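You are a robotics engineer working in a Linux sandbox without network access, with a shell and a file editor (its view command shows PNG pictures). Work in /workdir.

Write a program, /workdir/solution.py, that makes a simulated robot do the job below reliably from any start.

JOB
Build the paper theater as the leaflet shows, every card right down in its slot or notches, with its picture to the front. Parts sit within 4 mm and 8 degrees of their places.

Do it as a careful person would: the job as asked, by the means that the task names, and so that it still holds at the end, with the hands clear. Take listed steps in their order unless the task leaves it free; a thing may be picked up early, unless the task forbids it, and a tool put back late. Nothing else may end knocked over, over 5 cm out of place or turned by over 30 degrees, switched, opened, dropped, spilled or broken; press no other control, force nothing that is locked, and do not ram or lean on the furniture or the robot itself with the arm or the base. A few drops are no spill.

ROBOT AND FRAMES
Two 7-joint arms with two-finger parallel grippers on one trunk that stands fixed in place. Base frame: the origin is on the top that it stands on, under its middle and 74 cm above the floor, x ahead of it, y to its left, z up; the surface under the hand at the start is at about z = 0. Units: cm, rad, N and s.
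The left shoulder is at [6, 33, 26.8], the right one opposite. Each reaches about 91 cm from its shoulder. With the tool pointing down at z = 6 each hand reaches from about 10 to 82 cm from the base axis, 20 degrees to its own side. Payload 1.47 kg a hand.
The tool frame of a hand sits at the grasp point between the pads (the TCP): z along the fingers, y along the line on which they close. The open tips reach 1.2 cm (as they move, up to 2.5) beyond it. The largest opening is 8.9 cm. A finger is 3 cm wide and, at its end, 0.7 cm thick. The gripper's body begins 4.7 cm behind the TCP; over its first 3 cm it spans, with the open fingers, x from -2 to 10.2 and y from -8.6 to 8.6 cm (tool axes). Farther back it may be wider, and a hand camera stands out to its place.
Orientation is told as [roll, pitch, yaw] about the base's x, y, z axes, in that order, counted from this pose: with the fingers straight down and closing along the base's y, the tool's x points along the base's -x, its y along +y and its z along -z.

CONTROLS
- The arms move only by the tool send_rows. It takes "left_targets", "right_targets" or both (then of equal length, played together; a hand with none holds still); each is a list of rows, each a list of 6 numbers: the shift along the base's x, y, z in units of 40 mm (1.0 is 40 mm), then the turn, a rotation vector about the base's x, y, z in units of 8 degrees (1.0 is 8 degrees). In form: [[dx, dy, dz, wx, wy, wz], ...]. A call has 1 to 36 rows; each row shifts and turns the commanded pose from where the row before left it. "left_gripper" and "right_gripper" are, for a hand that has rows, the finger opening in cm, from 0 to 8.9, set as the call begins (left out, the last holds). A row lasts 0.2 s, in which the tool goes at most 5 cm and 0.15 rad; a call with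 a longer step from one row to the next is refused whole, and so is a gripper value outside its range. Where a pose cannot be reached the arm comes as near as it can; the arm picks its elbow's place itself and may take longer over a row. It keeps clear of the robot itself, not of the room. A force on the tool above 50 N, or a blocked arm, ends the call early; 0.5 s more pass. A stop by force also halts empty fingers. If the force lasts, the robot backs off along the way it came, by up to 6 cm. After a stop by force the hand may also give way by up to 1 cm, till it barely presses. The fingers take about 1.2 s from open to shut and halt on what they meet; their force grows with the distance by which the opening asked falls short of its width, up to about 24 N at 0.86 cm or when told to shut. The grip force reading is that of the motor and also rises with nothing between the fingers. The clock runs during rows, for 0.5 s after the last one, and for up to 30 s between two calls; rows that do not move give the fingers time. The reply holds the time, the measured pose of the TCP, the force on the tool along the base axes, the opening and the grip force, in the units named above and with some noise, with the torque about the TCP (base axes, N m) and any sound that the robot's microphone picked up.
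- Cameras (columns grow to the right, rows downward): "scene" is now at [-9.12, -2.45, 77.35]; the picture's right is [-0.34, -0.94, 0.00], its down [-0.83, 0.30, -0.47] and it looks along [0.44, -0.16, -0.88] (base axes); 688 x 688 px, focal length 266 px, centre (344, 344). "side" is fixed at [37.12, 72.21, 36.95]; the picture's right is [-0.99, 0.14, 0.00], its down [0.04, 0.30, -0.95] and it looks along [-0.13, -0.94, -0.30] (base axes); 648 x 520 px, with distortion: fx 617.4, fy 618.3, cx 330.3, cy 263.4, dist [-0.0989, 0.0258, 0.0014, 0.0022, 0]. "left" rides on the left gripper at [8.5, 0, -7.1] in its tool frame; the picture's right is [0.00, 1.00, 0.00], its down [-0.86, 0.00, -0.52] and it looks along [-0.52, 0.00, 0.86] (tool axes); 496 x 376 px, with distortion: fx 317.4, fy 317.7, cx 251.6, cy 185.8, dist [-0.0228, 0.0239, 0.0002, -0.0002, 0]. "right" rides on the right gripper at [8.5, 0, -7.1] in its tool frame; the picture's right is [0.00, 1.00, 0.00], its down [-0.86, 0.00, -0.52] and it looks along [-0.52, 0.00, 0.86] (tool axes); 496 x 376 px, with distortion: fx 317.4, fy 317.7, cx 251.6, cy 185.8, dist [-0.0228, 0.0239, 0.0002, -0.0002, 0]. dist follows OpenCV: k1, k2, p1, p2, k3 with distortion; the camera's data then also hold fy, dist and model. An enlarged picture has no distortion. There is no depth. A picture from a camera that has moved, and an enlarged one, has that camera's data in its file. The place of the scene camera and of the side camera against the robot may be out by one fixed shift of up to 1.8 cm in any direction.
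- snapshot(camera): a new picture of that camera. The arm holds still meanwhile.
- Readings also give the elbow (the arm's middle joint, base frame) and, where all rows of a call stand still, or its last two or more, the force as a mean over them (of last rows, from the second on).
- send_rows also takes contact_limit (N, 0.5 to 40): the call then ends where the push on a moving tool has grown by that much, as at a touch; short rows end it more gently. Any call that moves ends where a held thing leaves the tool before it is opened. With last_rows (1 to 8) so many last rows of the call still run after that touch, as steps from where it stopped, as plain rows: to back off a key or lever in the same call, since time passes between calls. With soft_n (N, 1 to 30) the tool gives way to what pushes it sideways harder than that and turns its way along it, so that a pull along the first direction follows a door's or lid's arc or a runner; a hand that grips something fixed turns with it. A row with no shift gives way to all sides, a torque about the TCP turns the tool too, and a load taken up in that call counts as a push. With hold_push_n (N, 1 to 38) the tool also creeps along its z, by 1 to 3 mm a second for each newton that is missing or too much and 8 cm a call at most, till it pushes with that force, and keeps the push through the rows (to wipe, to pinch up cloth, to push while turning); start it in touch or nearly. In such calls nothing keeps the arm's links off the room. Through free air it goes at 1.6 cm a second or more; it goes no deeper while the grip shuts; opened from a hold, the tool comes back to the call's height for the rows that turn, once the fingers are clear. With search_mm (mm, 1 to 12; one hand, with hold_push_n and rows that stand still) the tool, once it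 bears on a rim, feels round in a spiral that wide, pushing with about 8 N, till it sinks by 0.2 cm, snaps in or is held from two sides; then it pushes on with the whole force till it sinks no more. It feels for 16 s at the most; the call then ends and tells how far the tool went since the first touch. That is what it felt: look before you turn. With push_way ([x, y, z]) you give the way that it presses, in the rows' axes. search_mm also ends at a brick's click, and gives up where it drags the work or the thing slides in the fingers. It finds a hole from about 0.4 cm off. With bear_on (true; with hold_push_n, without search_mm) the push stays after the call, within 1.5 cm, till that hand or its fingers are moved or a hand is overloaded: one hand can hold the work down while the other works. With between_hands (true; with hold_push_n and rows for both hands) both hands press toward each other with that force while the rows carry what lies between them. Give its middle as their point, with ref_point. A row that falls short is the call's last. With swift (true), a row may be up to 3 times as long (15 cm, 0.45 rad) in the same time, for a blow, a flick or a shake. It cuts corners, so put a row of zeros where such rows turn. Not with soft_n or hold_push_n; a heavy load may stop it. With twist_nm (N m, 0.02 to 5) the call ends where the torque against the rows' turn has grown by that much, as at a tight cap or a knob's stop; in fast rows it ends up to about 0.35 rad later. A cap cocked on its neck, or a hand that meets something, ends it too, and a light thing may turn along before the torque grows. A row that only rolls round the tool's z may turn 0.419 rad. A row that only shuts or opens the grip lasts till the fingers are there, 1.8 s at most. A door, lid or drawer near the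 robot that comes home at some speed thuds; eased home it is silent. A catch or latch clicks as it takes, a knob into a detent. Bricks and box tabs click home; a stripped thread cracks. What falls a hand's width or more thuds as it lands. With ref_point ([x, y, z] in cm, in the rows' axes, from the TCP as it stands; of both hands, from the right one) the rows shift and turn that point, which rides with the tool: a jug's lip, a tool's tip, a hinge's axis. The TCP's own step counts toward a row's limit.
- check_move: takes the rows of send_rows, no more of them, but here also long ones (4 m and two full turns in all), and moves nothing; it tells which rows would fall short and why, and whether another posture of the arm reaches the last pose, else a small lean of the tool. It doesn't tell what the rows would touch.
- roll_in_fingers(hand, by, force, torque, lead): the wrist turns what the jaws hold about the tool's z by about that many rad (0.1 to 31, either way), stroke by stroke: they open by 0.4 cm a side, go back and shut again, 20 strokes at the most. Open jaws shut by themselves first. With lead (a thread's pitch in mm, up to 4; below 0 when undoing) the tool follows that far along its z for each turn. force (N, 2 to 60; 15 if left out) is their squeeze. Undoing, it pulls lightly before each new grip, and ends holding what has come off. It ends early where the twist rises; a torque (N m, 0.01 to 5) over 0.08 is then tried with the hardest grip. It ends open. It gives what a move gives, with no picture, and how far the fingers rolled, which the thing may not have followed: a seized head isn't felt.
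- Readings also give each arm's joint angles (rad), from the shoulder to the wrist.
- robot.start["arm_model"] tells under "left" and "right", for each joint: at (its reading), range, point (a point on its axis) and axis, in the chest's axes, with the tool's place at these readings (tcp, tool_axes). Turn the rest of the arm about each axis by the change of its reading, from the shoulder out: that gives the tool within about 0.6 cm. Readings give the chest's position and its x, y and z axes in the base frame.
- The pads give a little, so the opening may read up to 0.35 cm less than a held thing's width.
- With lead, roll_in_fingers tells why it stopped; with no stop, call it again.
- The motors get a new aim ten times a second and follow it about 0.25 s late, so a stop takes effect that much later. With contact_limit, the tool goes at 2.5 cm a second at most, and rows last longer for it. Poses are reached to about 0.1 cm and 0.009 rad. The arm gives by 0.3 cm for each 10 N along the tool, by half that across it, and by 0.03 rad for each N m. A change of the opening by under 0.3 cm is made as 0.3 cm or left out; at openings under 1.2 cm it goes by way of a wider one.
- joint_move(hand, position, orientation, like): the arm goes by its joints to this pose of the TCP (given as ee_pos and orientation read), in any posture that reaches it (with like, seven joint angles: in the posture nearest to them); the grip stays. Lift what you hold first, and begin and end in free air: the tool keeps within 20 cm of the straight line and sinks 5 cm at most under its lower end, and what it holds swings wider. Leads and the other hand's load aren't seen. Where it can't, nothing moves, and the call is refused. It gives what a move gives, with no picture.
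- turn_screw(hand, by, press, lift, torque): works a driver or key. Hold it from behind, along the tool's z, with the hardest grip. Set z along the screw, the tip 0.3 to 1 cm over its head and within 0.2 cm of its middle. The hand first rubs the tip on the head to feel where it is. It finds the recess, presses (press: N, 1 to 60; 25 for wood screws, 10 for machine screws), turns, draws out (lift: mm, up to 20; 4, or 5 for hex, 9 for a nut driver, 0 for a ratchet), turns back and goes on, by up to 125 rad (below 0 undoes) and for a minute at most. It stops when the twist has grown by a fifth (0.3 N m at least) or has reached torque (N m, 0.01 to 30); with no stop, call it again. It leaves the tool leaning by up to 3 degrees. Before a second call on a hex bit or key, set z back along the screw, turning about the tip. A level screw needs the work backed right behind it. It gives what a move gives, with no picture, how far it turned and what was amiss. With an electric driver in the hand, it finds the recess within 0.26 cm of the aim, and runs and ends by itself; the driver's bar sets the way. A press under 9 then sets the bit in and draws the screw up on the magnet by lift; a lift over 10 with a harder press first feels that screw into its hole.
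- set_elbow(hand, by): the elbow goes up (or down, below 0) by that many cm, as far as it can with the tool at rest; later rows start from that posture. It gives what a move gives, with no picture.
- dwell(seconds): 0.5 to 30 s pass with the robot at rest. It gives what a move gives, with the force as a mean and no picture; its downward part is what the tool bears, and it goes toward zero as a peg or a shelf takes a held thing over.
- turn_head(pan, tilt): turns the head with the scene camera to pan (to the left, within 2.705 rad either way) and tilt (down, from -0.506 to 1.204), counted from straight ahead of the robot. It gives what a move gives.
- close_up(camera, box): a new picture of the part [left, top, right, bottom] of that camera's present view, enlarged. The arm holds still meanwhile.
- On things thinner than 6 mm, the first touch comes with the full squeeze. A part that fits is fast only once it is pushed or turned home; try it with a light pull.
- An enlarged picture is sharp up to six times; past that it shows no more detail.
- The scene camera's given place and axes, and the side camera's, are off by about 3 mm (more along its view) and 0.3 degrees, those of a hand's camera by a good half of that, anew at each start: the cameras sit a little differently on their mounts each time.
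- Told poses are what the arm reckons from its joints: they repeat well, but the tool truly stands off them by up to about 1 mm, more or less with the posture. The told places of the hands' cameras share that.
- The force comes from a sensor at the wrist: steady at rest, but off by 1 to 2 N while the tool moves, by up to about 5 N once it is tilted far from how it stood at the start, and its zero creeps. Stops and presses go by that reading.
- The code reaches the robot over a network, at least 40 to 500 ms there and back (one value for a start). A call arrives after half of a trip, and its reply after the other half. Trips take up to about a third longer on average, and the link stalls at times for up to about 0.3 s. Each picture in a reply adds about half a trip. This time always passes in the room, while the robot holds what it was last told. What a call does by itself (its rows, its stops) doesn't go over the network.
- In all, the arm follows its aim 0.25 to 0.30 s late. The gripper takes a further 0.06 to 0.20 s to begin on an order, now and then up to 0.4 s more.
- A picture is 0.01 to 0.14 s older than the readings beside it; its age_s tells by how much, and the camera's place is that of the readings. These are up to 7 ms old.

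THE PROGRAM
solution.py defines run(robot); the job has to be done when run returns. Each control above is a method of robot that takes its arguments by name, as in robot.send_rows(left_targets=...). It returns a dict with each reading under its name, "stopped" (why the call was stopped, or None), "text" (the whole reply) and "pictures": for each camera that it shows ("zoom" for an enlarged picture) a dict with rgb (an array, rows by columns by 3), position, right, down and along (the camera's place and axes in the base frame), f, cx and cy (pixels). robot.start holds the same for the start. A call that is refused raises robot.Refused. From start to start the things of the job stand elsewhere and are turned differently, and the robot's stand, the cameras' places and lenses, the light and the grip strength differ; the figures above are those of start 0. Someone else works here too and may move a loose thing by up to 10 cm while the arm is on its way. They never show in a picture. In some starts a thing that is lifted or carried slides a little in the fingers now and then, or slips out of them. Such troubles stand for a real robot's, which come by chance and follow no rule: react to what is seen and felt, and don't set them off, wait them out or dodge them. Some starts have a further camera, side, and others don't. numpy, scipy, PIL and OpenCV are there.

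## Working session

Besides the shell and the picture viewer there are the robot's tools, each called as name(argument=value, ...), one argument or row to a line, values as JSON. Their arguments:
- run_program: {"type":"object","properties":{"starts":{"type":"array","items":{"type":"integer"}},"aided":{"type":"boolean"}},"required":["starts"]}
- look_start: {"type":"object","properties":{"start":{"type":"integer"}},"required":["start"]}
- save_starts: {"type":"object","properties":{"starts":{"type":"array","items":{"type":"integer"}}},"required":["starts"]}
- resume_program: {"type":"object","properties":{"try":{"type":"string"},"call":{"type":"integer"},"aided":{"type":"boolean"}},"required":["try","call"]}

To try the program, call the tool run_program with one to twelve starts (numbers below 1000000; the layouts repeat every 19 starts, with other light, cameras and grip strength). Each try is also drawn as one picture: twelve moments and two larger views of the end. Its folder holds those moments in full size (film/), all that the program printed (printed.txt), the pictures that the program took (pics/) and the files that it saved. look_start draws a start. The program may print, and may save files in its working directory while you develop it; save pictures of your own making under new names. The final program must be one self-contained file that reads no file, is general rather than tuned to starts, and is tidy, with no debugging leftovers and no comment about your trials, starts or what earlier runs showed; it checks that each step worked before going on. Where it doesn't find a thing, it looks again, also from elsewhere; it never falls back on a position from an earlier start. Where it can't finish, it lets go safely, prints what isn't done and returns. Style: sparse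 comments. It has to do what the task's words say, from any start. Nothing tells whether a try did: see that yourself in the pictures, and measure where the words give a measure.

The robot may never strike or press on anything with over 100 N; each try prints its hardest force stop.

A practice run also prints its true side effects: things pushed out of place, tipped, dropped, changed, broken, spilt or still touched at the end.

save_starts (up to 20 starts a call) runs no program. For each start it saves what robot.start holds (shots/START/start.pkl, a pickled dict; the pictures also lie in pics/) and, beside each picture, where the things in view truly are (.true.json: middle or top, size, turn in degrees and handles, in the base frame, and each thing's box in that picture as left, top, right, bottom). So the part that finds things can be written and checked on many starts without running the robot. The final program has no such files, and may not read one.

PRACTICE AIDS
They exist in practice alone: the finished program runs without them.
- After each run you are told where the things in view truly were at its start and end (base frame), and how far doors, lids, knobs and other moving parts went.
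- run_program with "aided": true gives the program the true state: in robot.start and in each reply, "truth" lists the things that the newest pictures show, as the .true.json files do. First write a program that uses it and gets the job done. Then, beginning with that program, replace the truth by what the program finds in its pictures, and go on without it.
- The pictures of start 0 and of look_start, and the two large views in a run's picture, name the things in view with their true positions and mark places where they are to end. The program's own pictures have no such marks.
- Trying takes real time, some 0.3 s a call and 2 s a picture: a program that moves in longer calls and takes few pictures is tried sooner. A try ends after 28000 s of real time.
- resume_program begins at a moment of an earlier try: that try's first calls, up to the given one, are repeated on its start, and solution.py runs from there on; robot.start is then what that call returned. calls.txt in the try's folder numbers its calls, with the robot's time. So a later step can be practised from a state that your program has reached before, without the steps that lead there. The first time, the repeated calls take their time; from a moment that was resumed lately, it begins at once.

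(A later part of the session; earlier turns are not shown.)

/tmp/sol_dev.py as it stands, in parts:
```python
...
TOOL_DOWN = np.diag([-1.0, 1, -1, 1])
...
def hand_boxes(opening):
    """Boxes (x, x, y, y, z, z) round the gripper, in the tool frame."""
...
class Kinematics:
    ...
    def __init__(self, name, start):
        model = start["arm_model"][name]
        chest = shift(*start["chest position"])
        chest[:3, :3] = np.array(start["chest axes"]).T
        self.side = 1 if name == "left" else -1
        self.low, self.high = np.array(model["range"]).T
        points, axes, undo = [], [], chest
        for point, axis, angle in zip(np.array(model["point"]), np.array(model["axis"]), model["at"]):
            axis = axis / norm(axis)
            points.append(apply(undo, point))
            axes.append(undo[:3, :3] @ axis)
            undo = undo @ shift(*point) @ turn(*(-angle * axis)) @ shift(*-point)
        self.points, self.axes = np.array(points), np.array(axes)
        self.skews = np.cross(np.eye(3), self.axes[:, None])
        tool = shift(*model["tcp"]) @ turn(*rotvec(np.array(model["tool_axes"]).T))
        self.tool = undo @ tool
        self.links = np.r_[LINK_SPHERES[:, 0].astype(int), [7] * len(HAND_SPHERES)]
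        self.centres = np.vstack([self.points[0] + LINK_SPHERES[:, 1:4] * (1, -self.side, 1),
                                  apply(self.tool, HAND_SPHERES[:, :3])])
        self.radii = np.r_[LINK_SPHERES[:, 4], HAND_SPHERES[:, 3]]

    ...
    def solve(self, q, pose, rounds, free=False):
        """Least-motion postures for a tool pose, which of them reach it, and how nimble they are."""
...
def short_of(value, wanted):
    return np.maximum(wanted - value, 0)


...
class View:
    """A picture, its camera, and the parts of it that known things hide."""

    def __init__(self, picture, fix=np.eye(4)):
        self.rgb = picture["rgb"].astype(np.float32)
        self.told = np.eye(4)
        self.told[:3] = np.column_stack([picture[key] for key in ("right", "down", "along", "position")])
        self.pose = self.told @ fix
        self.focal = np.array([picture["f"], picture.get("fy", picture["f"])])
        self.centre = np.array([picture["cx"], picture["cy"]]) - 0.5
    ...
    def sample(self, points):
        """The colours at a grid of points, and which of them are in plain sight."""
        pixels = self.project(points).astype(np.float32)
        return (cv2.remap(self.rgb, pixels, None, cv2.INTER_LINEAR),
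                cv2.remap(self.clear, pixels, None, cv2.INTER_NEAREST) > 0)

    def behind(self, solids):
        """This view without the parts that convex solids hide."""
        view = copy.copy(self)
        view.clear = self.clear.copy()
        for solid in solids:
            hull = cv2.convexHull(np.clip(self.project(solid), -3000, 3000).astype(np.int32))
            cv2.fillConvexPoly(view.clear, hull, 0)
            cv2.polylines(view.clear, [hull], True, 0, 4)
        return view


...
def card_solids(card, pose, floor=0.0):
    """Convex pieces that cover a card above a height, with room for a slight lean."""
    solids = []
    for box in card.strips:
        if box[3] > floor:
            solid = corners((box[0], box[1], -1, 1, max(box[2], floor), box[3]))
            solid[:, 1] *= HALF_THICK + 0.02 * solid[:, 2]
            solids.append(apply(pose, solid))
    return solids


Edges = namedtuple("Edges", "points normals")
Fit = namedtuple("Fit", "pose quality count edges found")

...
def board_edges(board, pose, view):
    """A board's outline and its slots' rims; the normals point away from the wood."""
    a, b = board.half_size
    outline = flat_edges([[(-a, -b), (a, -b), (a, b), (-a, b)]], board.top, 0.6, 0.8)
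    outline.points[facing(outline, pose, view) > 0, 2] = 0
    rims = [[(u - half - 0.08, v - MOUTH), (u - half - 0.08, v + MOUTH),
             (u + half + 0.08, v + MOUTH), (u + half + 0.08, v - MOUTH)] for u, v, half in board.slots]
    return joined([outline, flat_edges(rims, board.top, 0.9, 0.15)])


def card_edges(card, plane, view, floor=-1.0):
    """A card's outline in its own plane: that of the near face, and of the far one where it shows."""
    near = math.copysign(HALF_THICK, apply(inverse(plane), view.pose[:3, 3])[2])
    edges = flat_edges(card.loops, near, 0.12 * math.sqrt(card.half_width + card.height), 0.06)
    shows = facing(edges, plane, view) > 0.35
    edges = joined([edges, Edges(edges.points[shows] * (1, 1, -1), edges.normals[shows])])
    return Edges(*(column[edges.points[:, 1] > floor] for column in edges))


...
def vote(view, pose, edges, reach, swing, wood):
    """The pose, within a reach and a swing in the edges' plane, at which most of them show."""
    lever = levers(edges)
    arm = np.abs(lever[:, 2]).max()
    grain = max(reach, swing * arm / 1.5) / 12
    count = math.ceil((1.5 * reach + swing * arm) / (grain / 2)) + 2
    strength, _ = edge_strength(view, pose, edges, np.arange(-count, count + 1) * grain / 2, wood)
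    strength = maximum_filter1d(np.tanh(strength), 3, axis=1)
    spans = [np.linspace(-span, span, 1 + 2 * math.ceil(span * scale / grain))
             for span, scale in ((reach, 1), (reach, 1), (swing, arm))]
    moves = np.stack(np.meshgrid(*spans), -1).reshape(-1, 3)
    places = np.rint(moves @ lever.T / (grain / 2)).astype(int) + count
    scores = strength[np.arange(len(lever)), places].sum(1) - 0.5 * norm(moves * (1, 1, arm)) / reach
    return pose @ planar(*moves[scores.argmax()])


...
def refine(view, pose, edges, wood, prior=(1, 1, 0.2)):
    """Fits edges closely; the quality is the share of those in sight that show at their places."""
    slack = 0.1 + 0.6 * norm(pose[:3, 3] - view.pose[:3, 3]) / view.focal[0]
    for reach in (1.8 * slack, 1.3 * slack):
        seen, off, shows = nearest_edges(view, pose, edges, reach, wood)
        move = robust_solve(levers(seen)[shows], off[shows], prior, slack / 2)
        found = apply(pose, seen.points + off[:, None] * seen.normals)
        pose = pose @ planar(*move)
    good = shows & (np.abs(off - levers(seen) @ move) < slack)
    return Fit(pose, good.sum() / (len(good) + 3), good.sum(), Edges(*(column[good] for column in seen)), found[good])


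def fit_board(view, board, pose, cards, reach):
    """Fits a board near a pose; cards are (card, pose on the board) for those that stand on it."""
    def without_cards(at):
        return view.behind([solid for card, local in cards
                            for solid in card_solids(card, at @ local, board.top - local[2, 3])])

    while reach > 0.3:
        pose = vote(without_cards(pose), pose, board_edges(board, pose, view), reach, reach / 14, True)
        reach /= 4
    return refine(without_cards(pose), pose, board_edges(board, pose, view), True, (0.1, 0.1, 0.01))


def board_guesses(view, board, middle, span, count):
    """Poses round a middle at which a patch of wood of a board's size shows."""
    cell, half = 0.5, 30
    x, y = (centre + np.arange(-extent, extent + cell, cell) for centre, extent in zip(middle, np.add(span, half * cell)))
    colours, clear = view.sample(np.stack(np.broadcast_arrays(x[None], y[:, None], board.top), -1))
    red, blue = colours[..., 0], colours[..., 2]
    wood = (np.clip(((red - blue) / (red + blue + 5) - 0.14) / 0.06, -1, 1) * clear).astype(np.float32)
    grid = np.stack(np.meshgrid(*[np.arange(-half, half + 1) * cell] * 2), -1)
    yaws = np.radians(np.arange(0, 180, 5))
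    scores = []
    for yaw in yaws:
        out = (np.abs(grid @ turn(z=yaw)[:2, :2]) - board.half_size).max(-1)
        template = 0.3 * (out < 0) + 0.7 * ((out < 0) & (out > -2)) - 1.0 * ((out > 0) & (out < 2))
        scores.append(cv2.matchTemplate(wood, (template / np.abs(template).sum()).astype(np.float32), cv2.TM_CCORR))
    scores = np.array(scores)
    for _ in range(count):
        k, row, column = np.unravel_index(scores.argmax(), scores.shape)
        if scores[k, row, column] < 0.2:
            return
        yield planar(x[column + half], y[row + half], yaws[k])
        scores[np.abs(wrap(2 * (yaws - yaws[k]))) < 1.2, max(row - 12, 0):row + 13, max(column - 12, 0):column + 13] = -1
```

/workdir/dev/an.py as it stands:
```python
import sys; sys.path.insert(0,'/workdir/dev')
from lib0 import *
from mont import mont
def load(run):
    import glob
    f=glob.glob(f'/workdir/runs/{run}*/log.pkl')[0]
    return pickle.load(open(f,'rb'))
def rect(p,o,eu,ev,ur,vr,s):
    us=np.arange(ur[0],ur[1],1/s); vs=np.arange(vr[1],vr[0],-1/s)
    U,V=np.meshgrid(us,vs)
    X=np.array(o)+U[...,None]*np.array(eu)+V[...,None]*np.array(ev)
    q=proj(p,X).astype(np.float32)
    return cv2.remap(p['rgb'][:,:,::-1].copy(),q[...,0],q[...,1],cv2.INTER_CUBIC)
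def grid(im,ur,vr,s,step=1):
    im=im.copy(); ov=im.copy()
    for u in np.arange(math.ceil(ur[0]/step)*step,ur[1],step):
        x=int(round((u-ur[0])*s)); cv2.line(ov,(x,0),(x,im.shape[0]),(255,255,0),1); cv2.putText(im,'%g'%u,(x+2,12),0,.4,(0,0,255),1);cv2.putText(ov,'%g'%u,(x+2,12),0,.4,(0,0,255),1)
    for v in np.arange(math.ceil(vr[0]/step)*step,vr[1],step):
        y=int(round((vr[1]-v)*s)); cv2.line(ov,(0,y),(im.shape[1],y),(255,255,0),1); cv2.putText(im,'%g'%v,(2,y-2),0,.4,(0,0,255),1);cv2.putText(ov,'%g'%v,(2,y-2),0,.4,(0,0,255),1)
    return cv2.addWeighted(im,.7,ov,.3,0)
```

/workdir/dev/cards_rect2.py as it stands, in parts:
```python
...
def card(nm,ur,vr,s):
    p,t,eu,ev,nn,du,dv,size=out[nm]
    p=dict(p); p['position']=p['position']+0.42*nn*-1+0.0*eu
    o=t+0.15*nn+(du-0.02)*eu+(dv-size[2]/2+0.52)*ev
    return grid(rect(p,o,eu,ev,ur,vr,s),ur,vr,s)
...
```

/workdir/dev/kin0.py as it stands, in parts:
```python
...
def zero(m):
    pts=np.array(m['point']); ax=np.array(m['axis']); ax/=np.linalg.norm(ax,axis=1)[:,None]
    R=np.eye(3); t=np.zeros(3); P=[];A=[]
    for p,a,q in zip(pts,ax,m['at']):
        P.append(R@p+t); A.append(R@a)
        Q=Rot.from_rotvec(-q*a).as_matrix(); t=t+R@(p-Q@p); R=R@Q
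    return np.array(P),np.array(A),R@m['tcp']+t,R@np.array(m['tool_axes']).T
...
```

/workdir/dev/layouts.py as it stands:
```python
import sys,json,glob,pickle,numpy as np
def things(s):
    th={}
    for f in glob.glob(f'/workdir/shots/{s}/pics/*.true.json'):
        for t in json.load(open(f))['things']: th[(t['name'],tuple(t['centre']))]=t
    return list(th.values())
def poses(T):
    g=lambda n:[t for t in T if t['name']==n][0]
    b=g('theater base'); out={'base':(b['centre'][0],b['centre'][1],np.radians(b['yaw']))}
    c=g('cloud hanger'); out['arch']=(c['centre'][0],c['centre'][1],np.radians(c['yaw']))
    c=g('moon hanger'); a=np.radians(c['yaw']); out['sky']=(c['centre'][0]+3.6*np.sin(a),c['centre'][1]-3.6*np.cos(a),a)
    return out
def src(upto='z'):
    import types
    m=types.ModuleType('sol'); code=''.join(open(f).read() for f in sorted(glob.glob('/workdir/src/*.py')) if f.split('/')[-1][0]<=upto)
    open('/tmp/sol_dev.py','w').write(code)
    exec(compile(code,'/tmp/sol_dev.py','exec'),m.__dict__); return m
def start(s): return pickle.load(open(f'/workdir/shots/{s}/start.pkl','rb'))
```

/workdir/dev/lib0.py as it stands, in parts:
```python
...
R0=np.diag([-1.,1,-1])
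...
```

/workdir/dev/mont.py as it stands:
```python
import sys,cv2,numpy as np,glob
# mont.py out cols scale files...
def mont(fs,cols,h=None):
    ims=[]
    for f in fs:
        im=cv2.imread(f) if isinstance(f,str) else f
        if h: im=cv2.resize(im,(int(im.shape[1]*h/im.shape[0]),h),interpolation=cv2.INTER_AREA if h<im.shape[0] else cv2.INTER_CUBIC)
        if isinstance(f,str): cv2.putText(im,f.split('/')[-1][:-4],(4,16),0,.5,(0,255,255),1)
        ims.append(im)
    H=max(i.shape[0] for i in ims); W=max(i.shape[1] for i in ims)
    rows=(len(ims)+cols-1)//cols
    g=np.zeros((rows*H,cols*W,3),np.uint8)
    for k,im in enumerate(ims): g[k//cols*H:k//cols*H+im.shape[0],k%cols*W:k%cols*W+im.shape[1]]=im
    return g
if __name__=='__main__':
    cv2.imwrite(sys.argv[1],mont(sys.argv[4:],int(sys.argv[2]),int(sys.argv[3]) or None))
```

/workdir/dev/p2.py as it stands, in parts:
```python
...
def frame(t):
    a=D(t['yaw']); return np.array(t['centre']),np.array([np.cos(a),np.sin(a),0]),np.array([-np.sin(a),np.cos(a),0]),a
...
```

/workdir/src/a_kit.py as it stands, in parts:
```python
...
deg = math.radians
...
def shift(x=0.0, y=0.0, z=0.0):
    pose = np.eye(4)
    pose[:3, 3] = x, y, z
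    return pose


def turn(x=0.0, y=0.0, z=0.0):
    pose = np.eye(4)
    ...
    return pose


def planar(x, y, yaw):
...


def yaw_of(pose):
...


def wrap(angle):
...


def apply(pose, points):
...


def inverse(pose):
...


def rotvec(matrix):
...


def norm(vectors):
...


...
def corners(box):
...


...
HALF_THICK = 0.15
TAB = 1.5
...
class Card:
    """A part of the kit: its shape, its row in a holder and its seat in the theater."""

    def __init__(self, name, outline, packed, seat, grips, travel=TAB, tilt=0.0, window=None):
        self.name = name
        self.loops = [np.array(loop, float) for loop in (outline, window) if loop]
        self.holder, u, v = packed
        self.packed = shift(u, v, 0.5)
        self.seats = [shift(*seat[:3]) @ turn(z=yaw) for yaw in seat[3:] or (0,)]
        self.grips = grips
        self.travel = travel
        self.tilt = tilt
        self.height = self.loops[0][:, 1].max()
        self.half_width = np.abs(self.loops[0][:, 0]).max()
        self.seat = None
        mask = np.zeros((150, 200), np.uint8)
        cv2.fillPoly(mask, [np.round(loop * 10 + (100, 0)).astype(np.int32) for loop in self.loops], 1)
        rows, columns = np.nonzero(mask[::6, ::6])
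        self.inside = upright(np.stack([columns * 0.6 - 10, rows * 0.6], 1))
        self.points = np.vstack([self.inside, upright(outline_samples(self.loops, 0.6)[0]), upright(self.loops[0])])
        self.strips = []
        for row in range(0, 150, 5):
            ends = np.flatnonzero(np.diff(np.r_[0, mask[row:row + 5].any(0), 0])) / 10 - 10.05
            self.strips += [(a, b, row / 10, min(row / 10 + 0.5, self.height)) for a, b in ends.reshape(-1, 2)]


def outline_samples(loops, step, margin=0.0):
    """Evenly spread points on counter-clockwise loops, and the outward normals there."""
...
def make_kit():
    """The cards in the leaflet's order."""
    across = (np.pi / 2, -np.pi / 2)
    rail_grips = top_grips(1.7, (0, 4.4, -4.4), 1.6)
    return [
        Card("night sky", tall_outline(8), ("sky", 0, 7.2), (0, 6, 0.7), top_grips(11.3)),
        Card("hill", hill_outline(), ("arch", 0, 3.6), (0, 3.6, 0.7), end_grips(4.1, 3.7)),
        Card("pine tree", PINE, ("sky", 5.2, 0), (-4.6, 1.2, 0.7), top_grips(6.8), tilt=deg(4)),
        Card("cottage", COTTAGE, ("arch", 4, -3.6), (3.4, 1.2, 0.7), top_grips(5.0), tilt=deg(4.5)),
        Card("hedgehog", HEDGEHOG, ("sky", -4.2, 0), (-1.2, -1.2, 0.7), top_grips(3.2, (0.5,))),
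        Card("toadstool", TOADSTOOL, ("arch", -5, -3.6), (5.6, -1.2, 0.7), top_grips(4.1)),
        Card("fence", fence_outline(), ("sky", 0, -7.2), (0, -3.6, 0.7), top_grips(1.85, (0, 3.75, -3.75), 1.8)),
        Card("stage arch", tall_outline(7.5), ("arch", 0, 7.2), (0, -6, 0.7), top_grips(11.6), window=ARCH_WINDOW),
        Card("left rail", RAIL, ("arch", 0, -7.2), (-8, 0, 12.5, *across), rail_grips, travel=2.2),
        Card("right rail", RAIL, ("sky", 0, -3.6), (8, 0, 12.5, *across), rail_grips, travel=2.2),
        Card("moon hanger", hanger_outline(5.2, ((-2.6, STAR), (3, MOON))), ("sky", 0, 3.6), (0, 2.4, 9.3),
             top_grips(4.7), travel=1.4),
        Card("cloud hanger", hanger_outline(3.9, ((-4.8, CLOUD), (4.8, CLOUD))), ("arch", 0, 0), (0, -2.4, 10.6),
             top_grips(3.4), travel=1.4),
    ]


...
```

View /tmp/m1.png

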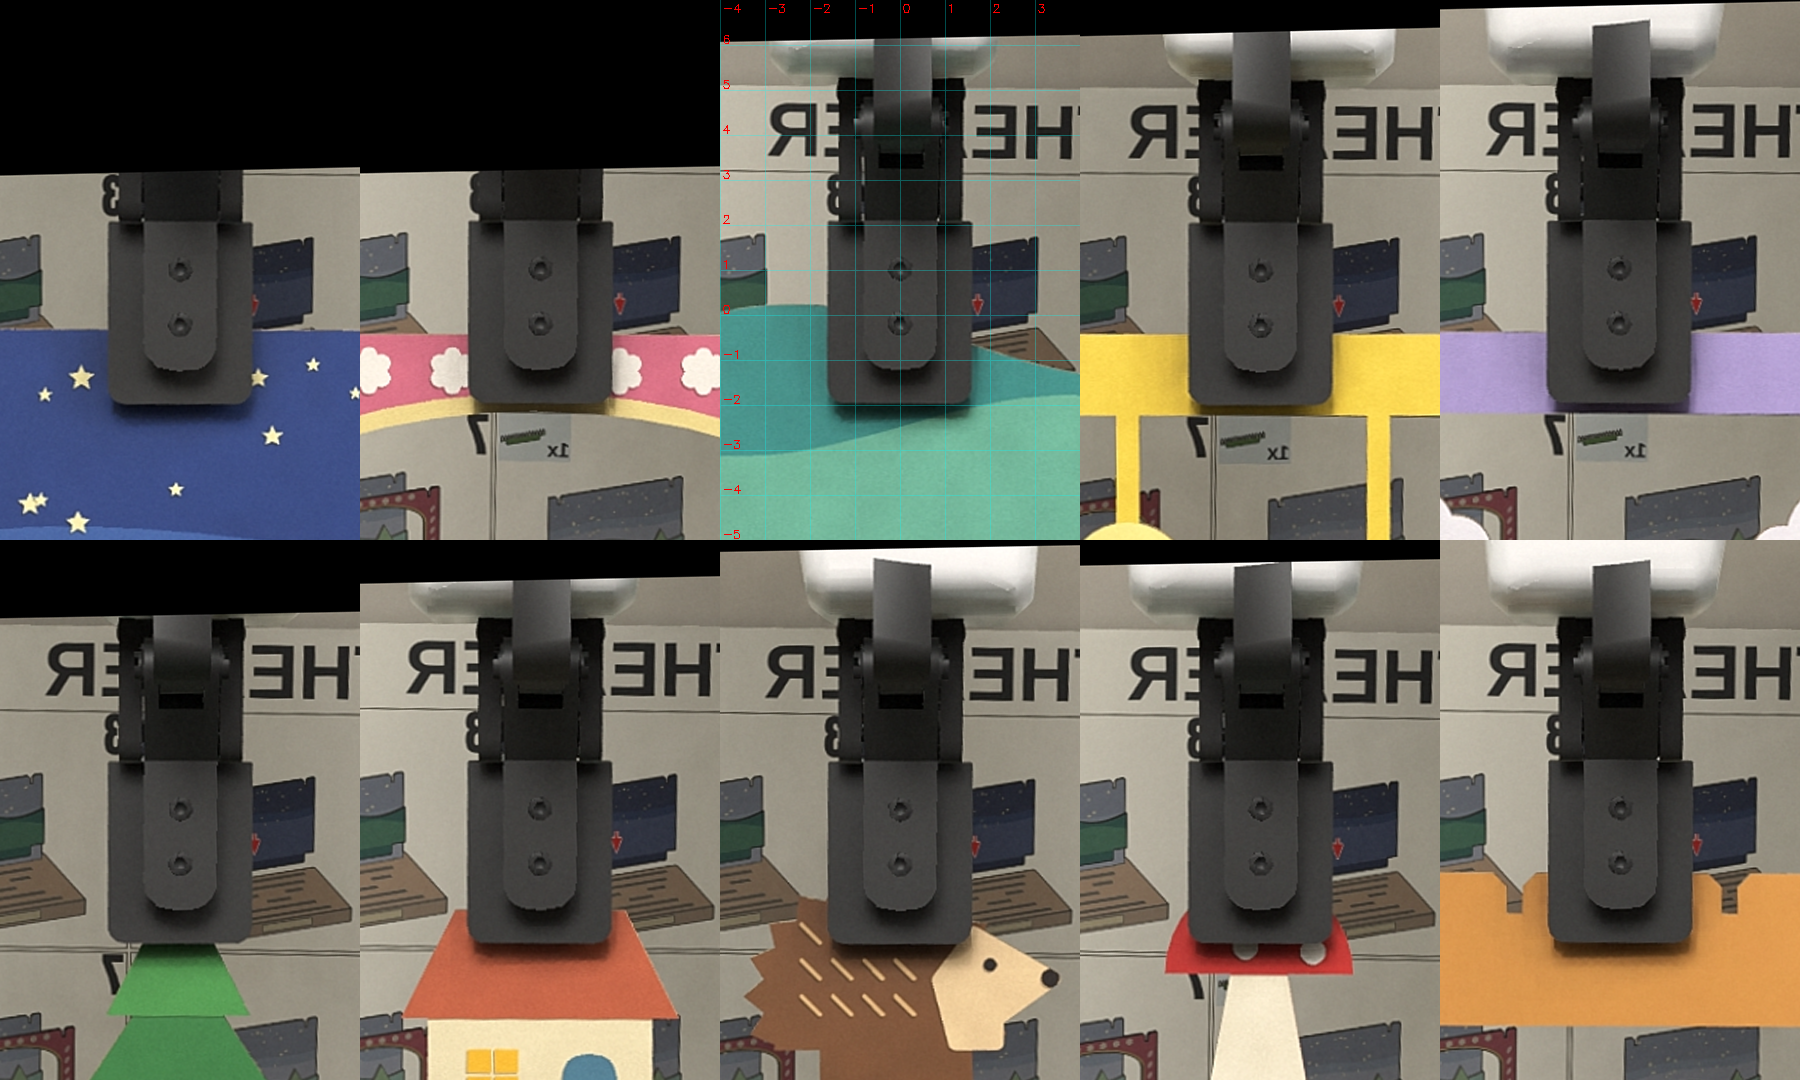

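```bash
cd /workdir && cat > src/c_vision.py <<'EOF'


# ---------------------------------------------------------------- pictures

WOOD = np.array([2.5, -1.5, -0.25], np.float32)
DARK = np.full(3, -0.4, np.float32)
MOUTH = 0.25
CARD_PLANE = turn(x=np.pi / 2)


class View:
    """A picture, its camera, and the parts of it that known things hide."""

    def __init__(self, picture):
        self.rgb = picture["rgb"].astype(np.float32)
        self.pose = np.eye(4)
        self.pose[:3] = np.column_stack([picture[key] for key in ("right", "down", "along", "position")])
        self.focal = np.array([picture["f"], picture.get("fy", picture["f"])])
        self.centre = np.array([picture["cx"], picture["cy"]]) - 0.5
        self.lens = picture.get("dist", np.zeros(5))
        self.clear = np.pad(np.ones(np.subtract(self.rgb.shape[:2], 4), np.uint8), 2)

    def project(self, points):
        local = apply(inverse(self.pose), points)
        flat = np.clip(local[..., :2] / np.maximum(local[..., 2:], 0.1), -4, 4)
        k1, k2, p1, p2, _ = self.lens
        square = (flat ** 2).sum(-1, keepdims=True)
        bent = flat * (1 + k1 * square + k2 * square ** 2 + 2 * (flat @ (p2, p1))[..., None]) + square * (p2, p1)
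        return bent * self.focal + self.centre

    def sample(self, points):
        """The colours at a grid of points, and which of them are in plain sight."""
        pixels = self.project(points).astype(np.float32)
        return (cv2.remap(self.rgb, pixels, None, cv2.INTER_LINEAR),
                cv2.remap(self.clear, pixels, None, cv2.INTER_NEAREST) > 0)

    def eye(self, pose):
        """The camera's place in another frame."""
        return apply(inverse(pose), self.pose[:3, 3])

    def pixel(self, pose):
        return norm(self.eye(pose)) / self.focal[0]

    def behind(self, solids):
        """This view without the parts that convex solids hide."""
        view = copy.copy(self)
        view.clear = self.clear.copy()
        if len(solids):
            for pixels in np.clip(self.project(np.array(solids)), -3000, 3000).astype(np.int32):
                hull = cv2.convexHull(pixels)
                cv2.fillConvexPoly(view.clear, hull, 0)
                cv2.polylines(view.clear, [hull], True, 0, 4)
        return view


def finger_solids(tool, opening):
    return [apply(tool, corners(box)) for box in hand_boxes(opening)[:14]]


def card_solids(card, pose, floor=0.0):
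    """Convex pieces that cover a card above a height, with room for a slight lean."""
    solids = np.array([corners((a, b, -1, 1, max(low, floor), high)) for a, b, low, high in card.strips if high > floor])
    solids[..., 1] *= HALF_THICK + 0.02 * solids[..., 2]
    return list(apply(pose, solids))


def tint_share(view, card, pose):
    """How much of a card's face shows the card's main hue, and how much of the face is in sight."""
    colours, clear = view.sample(apply(pose, card.inside[card.inside[:, 2] > 0.3 * card.height])[None])
    hue, saturation, _ = cv2.cvtColor(colours / 255, cv2.COLOR_RGB2HSV)[0].T
    alike = (np.abs(wrap(np.radians(hue - card.hue))) < deg(22)) & (saturation > 0.15)
    return (alike & clear[0]).sum() / (clear.sum() + 1), clear.mean()


Edges = namedtuple("Edges", "points normals")
Fit = namedtuple("Fit", "pose quality count")


def flat_edges(loops, z, step, margin=0.0):
    points, normals = outline_samples(loops, step, margin)
    return Edges(np.insert(points, 2, z, axis=1), np.insert(normals, 2, 0, axis=1))


def joined(parts):
    return Edges(*(np.vstack(column) for column in zip(*parts)))


def chosen(edges, which):
    return Edges(edges.points[which], edges.normals[which])


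def facing(edges, eye):
    """How squarely the side faces at these edges are turned to the eye."""
    sight = eye - edges.points
    return (sight * edges.normals).sum(1) / norm(sight)


def board_edges(board, eye):
    """A board's outline and its slots' rims; the normals point away from the wood."""
    a, b = board.half_size
    outline = flat_edges([[(-a, -b), (a, -b), (a, b), (-a, b)]], board.top, 0.6, 0.8)
    outline.points[facing(outline, eye) > 0, 2] = 0
    rims = [[(u - half - 0.08, v - MOUTH), (u - half - 0.08, v + MOUTH),
             (u + half + 0.08, v + MOUTH), (u + half + 0.08, v - MOUTH)] for u, v, half in board.slots]
    return joined([outline, flat_edges(rims, board.top, 0.7, 0.15)])


def card_edges(card, eye):
    """A card's outline in its own plane: that of the near face, and of the far one where it shows."""
    edges = flat_edges(card.loops, math.copysign(HALF_THICK, eye[2]), 0.08 * math.sqrt(card.half_width + card.height), 0.06)
    far = chosen(edges, facing(edges, eye) > 0.35)
    return joined([edges, Edges(far.points * (1, 1, -1), far.normals)])


def finger_edges():
    """A finger's outline from outside: x across it, y from its tip toward the wrist."""
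    pad = flat_edges([[(-1.6, 0), (1.6, 0), (1.6, 4), (-1.6, 4)]], 0, 0.15, 0.35)
    link = flat_edges([[(-1.4, 4.3), (1.4, 4.3), (1.4, 6.8), (-1.4, 6.8)]], 0.5, 0.3)
    return joined([chosen(pad, pad.normals[:, 1] < 0.5), chosen(link, np.abs(link.normals[:, 0]) > 0.5)])


def edge_strength(view, pose, edges, offsets, inside):
    """How sharply the colour changes at offsets along the normals; inside is the colour that must fall."""
    points = apply(pose, edges.points[:, None] + offsets[:, None] * edges.normals[:, None])
    along = (np.cross(edges.normals, (0, 0, 0.08)) @ pose[:3, :3].T)[:, None]
    colours, clear = view.sample(points)
    colours = (colours + view.sample(points + along)[0] + view.sample(points - along)[0]) / 3
    pixel = view.pixel(pose) / (offsets[1] - offsets[0])
    width = max(0.7 * pixel, 1.0)
    slope = gaussian_filter1d(colours, width, axis=1, order=1, mode="nearest") * math.hypot(width, pixel)
    level = (colours[clear].mean() if clear.any() else 0) + 30
    return (norm(slope) if inside is None else -slope @ inside) / (0.06 * level) * clear, clear


def levers(edges, eye):
    """How far each edge seems to move along its normal for small shifts and turns of its frame."""
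    sight = eye - edges.points
    normals = edges.normals.copy()
    normals[:, 2] = -(normals * sight).sum(1) / sight[:, 2]
    return np.hstack([normals, np.cross(edges.points, normals)])


def nudge(move):
    return shift(*move[:3]) @ turn(*move[3:])


def vote(view, pose, edges, inside, reach, swing):
    """The pose, within a reach and a swing in the edges' plane, at which most of them show."""
    lever = levers(edges, view.eye(pose))[:, [0, 1, 5]]
    arm = np.abs(lever[:, 2]).max()
    grain = max(reach, swing * arm / 1.5) / 12
    count = math.ceil((1.5 * reach + swing * arm) / (grain / 2)) + 2
    strength, _ = edge_strength(view, pose, edges, np.arange(-count, count + 1) * grain / 2, inside)
    strength = maximum_filter1d(np.tanh(strength / 2), 3, axis=1)
    spans = [np.linspace(-span, span, 1 + 2 * math.ceil(span * scale / grain))
             for span, scale in ((reach, 1), (reach, 1), (swing, arm))]
    moves = np.stack(np.meshgrid(*spans), -1).reshape(-1, 3)
    places = np.rint(moves @ lever.T / (grain / 2)).astype(int) + count
    scores = strength[np.arange(len(lever)), places].sum(1) - norm(moves * (1, 1, arm)) / reach
    return pose @ planar(*moves[scores.argmax()])


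def nearest_edges(view, pose, edges, inside, reach):
    """The edges in sight, how far off their places they show, and which of them show at all."""
    offsets = np.linspace(-1.25 * reach, 1.25 * reach, 41)
    strength, clear = edge_strength(view, pose, edges, offsets, inside)
    seen = clear.all(1)
    strength = strength[seen]
    peaks = (strength[:, 1:-1] > strength[:, :-2]) & (strength[:, 1:-1] >= strength[:, 2:])
    best = (peaks * strength[:, 1:-1] * short_of((offsets[1:-1] / (1.3 * reach)) ** 2, 1)).argmax(1)
    rows = np.arange(len(best))
    before, at, after = (strength[rows, best + k] for k in range(3))
    between = np.clip(0.5 * (before - after) / np.minimum(before - 2 * at + after, -1e-6), -0.5, 0.5)
    off = offsets[best + 1] + between * (offsets[1] - offsets[0])
    return chosen(edges, seen), off, peaks[rows, best] & (at > 0.45) & (np.abs(off) < reach)


def robust_solve(lever, off, scale, prior, so_far):
    """Least squares in which outliers count for little and the whole move is pulled toward zero."""
    move = np.zeros(lever.shape[1])
    pull = 1 / np.square(prior)
    for _ in range(6):
        weights = 1 / (scale ** 2 + (off - lever @ move) ** 2)
        move = np.linalg.solve((lever.T * weights) @ lever + np.diag(pull), lever.T @ (weights * off) - pull * so_far)
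    return move


def refine(view, pose, edges, inside, prior):
    """Fits edges closely; the quality is the share of those in sight that show at their places."""
    slack = 0.1 + 0.5 * view.pixel(pose)
    total = np.zeros(6)
    for reach in (2.2 * slack, 1.6 * slack, 1.4 * slack):
        seen, off, shows = nearest_edges(view, pose, edges, inside, reach)
        lever = levers(seen, view.eye(pose))
        move = robust_solve(lever[shows], off[shows], 0.4 * reach, prior, total)
        total += move
        pose = pose @ nudge(move)
    good = shows & (np.abs(off - lever @ move) < slack)
    across = np.abs(seen.normals[:, 0]) > 0.7
    return Fit(pose, min((good[part].sum() + 2) / (part.sum() + 2) for part in (across, ~across)), good.sum())


def fit_board(view, board, pose, cards, reach):
    """Fits a board near a pose; cards are (card, pose on the board) for those that stand on it."""
    def without_cards(at):
        return view.behind([solid for card, local in cards
                            for solid in card_solids(card, at @ local, board.top - local[2, 3])])

    while reach > 0.3:
        pose = vote(without_cards(pose), pose, board_edges(board, view.eye(pose)), WOOD, reach, reach / 14)
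        reach /= 4
    height = 0.001 * view.eye(pose)[2] if view.eye(pose)[2] < 60 else 0.5
    fit = refine(without_cards(pose), pose, board_edges(board, view.eye(pose)), WOOD, (0.1, 0.1, height, 1e-4, 1e-4, 0.01))
    return fit._replace(pose=planar(*fit.pose[:2, 3], yaw_of(fit.pose)))


def fit_card(view, card, pose, reach, swing, depth=0.3, lean=1e-4):
    """Fits a card's outline, mainly within the plane in which it is expected."""
    middle = shift(y=card.height / 2)
    plane = pose @ CARD_PLANE
    edges = card_edges(card, view.eye(plane))
    about_middle = edges._replace(points=edges.points - middle[:3, 3])
    while reach > 0.2:
        plane = vote(view, plane @ middle, about_middle, None, reach, swing) @ inverse(middle)
        reach, swing = reach / 3.5, swing / 3.5
    fit = refine(view, plane, edges, None, (0.3, 0.3, depth, lean, 1e-4, 0.05))
    return fit._replace(pose=fit.pose @ inverse(CARD_PLANE))


def camera_fix(views, board, pose):
    """From views of a bare board all round: the camera's error on its mount, the board's pose, the scatter."""
    fix, total = np.eye(4), np.zeros(12)
    prior = np.repeat([0.25, 0.003, 1, 1e-4], 3)
    prior[8], prior[11] = 1e-3, 0.1
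    for reach in (0.9, 0.5, 0.3, 0.2, 0.2):
        rows, offs, seen_count = [], [], 0
        for told in views:
            view = copy.copy(told)
            view.pose = told.pose @ fix
            seen, off, shows = nearest_edges(view, pose, board_edges(board, view.eye(pose)), WOOD, reach)
            lever = levers(seen, view.eye(pose))[shows]
            to_camera = inverse(view.pose) @ pose
            normals = lever[:, :3] @ to_camera[:3, :3].T
            rows.append(np.hstack([-normals, -np.cross(apply(to_camera, seen.points[shows]), normals), lever]))
            offs.append(off[shows])
            seen_count += len(off)
        rows, offs = np.vstack(rows), np.concatenate(offs)
        move = robust_solve(rows, offs, 0.4 * reach, prior, total)
        total += move
        fix, pose = fix @ nudge(move[:6]), pose @ nudge(move[6:])
    good = np.abs(offs - rows @ move) < 0.12
    return fix, Fit(planar(*pose[:2, 3], yaw_of(pose)), good.sum() / (seen_count + 1), good.sum())


def board_guesses(view, board, middle, span, count):
    """Poses round a middle at which a patch of wood of a board's size shows."""
    cell, half = 0.5, 30
    x, y = (centre + np.arange(-extent, extent + cell, cell) for centre, extent in zip(middle, np.add(span, half * cell)))
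    colours, clear = view.sample(np.stack(np.broadcast_arrays(x[None], y[:, None], board.top), -1))
    red, blue = colours[..., 0], colours[..., 2]
    wood = (np.clip(((red - blue) / (red + blue + 5) - 0.14) / 0.06, -1, 1) * clear).astype(np.float32)
    grid = np.stack(np.meshgrid(*[np.arange(-half, half + 1) * cell] * 2), -1)
    yaws = np.radians(np.arange(0, 180, 5))
    scores = []
    for yaw in yaws:
        out = (np.abs(grid @ turn(z=yaw)[:2, :2]) - board.half_size).max(-1)
        template = 0.3 * (out < 0) + 0.7 * ((out < 0) & (out > -2)) - 1.0 * ((out > 0) & (out < 2))
        scores.append(cv2.matchTemplate(wood, (template / np.abs(template).sum()).astype(np.float32), cv2.TM_CCORR))
    scores = np.array(scores)
    for _ in range(count):
        k, row, column = np.unravel_index(scores.argmax(), scores.shape)
        if scores[k, row, column] < 0.2:
            return
        yield planar(x[column + half], y[row + half], yaws[k])
        scores[np.abs(wrap(2 * (yaws - yaws[k]))) < 1.2, max(row - 12, 0):row + 13, max(column - 12, 0):column + 13] = -1
EOF
python3 - <<'EOF'
p='/workdir/src/a_kit.py'; s=open(p).read()
s=s.replace('def __init__(self, name, outline, packed, seat, grips, travel=TAB, tilt=0.0, window=None):\n        self.name = name\n',
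 'def __init__(self, name, hue, outline, packed, seat, grips, travel=(TAB, 1.15), tilt=0.0, window=None):\n        self.name = name\n        self.hue = hue\n')
s=s.replace("        self.travel = travel\n","        self.travel, self.engaged = travel\n")
for n,h in (("night sky",228),("hill",165),("pine tree",125),("cottage",25),("hedgehog",22),("toadstool",10),("fence",95),("stage arch",345),("left rail",32),("right rail",32),("moon hanger",48),("cloud hanger",262)):
    s=s.replace('Card("%s", '%n,'Card("%s", %d, '%(n,h))
s=s.replace("travel=2.2","travel=(2.2, 0.55)").replace("travel=1.4","travel=(1.4, 0.25)")
open(p,'w').write(s)
EOF
cat > dev/t_show.py <<'EOF'
import sys,time; sys.path.insert(0,'/workdir/dev')
from layouts import *
from an import *
S=src('c'); np.set_printoptions(precision=3,suppress=True,linewidth=200)
C={c.name:c for c in S.make_kit()}
names=['night sky','stage arch','hill','moon hanger','cloud hanger','pine tree','cottage','hedgehog','toadstool','left rail','fence']
L=load('004'); last=None; i=0; ims=[]
for n,name,k,r in L:
    if 'left_ee_pos' in r: last=r
    if name=='close_up' and k['camera']=='scene':
        h='left' if abs(last['left_ee_pos'][1])<1 else 'right'
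        tool=np.eye(4); tool[:3,:3]=Rot.from_euler('xyz',last[h+'_orientation']).as_matrix()@R0; tool[:3,3]=last[h+'_ee_pos']
        v=S.View(r['pictures']['zoom']); c=C[names[i]]; i+=1
        sg=np.sign(v.eye(tool)[1])
        F=np.eye(4); F[:3,:3]=np.array([[sg,0,0],[0,0,-1],[0,sg,0]]).T; F[:3,3]=(0,sg*0.87,S.TIP)
        assert np.linalg.det(F)>0
        pl=tool@F; E=S.finger_edges()
        p=S.vote(v,pl,E,S.DARK,2.5,0.005); p=S.vote(v,p,E,S.DARK,.5,0.005); f=S.refine(v,p,E,S.DARK,(1,1,1,1e-4,1e-4,.003))
        sh=f.pose[:3,3]-pl[:3,3]
        v.pose=S.shift(*-np.array([0.27,-0.0,0.37]))@v.pose
        g=S.shift(0,0,c.height-1.5-(0.7 if c.name=='hill' else 0))@S.turn(z=np.pi if h=='left' else 0)@S.TOOL_DOWN@S.shift(z=-S.TIP)
        t=time.time()
        vv=v.behind(S.finger_solids(tool,.3))
        fc=S.fit_card(vv,c,tool@S.inverse(g)@S.shift(.9,0,-.8)@S.turn(y=-.15),1.8,.35,depth=.5)
        e=g@S.inverse(tool)@fc.pose
        print(c.name.ljust(13),'pad',sh,'q%.2f'%f.quality,'card',e[:3,3],S.rotvec(e),'q%.2f n%d t%.2f'%(fc.quality,fc.count,time.time()-t),'tint %.2f %.2f'%S.tint_share(vv,c,fc.pose))
        im=np.ascontiguousarray(v.rgb[:,:,::-1].astype(np.uint8))
        for q in v.project(S.apply(fc.pose@S.CARD_PLANE,S.card_edges(c,v.eye(fc.pose@S.CARD_PLANE)).points)): cv2.circle(im,tuple(int(round(x)) for x in q),1,(255,0,255),-1)
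        ims.append(im[60:560,20:668])
cv2.imwrite('/tmp/m1.png',mont(ims,3))
EOF
export OMP_NUM_THREADS=1 OPENBLAS_NUM_THREADS=1; python3 dev/t_show.py; df -h /workdir | tail -1
```

```text
night sky     pad [-0.462  0.009  0.541] q0.81 card [ 0.03  -0.461  0.146] [-0.    -0.003  0.   ] q0.97 n165 t0.09 tint 0.98 0.96
stage arch    pad [-0.091 -0.009  0.421] q0.81 card [ 0.155 -0.532  0.032] [-0.    -0.003  0.   ] q0.97 n264 t0.14 tint 0.74 0.92
hill          pad [ 0.042 -0.032  0.117] q0.85 card [ 0.106 -0.496 -0.003] [-0.    -0.004  0.   ] q1.00 n131 t0.06 tint 0.98 0.91
moon hanger   pad [ 0.182 -0.009  0.108] q0.89 card [-0.025 -0.5    0.038] [ 0.  0. -0.] q1.00 n175 t0.08 tint 0.99 0.84
cloud hanger  pad [ 0.206 -0.046  0.155] q0.89 card [ 0.004 -0.563  0.087] [-0.    -0.003  0.   ] q0.98 n178 t0.07 tint 0.92 0.83
pine tree     pad [ 0.307 -0.035 -0.037] q0.84 card [ 0.077 -0.399  0.084] [-0.    -0.002 -0.   ] q1.00 n95 t0.04 tint 0.98 0.91
cottage       pad [-0.381 -0.042 -1.285] q0.61 card [ 0.033 -0.499  0.027] [-0.    -0.001  0.   ] q1.00 n73 t0.03 tint 0.90 0.88
hedgehog      pad [ 0.209 -0.029 -0.012] q0.84 card [ 1.352 -0.295 -1.945] [-0.    -0.359 -0.   ] q0.63 n52 t0.02 tint 0.78 1.00
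toadstool     pad [ 0.011 -0.026 -0.293] q0.85 card [ 0.067 -0.342 -0.02 ] [-0.    -0.004  0.   ] q1.00 n63 t0.02 tint 0.47 0.50
left rail     pad [ 0.232 -0.028  0.032] q0.90 card [-0.005 -0.556  0.065] [-0.    -0.004  0.   ] q0.98 n137 t0.07 tint 0.99 0.82
fence         pad [ 0.185 -0.035  0.023] q0.87 card [-0.015 -0.475  0.005] [-0.    -0.006 -0.   ] q1.00 n192 t0.13 tint 0.60 0.91
/dev/vda        252G  1.6G   80G   2% /
```

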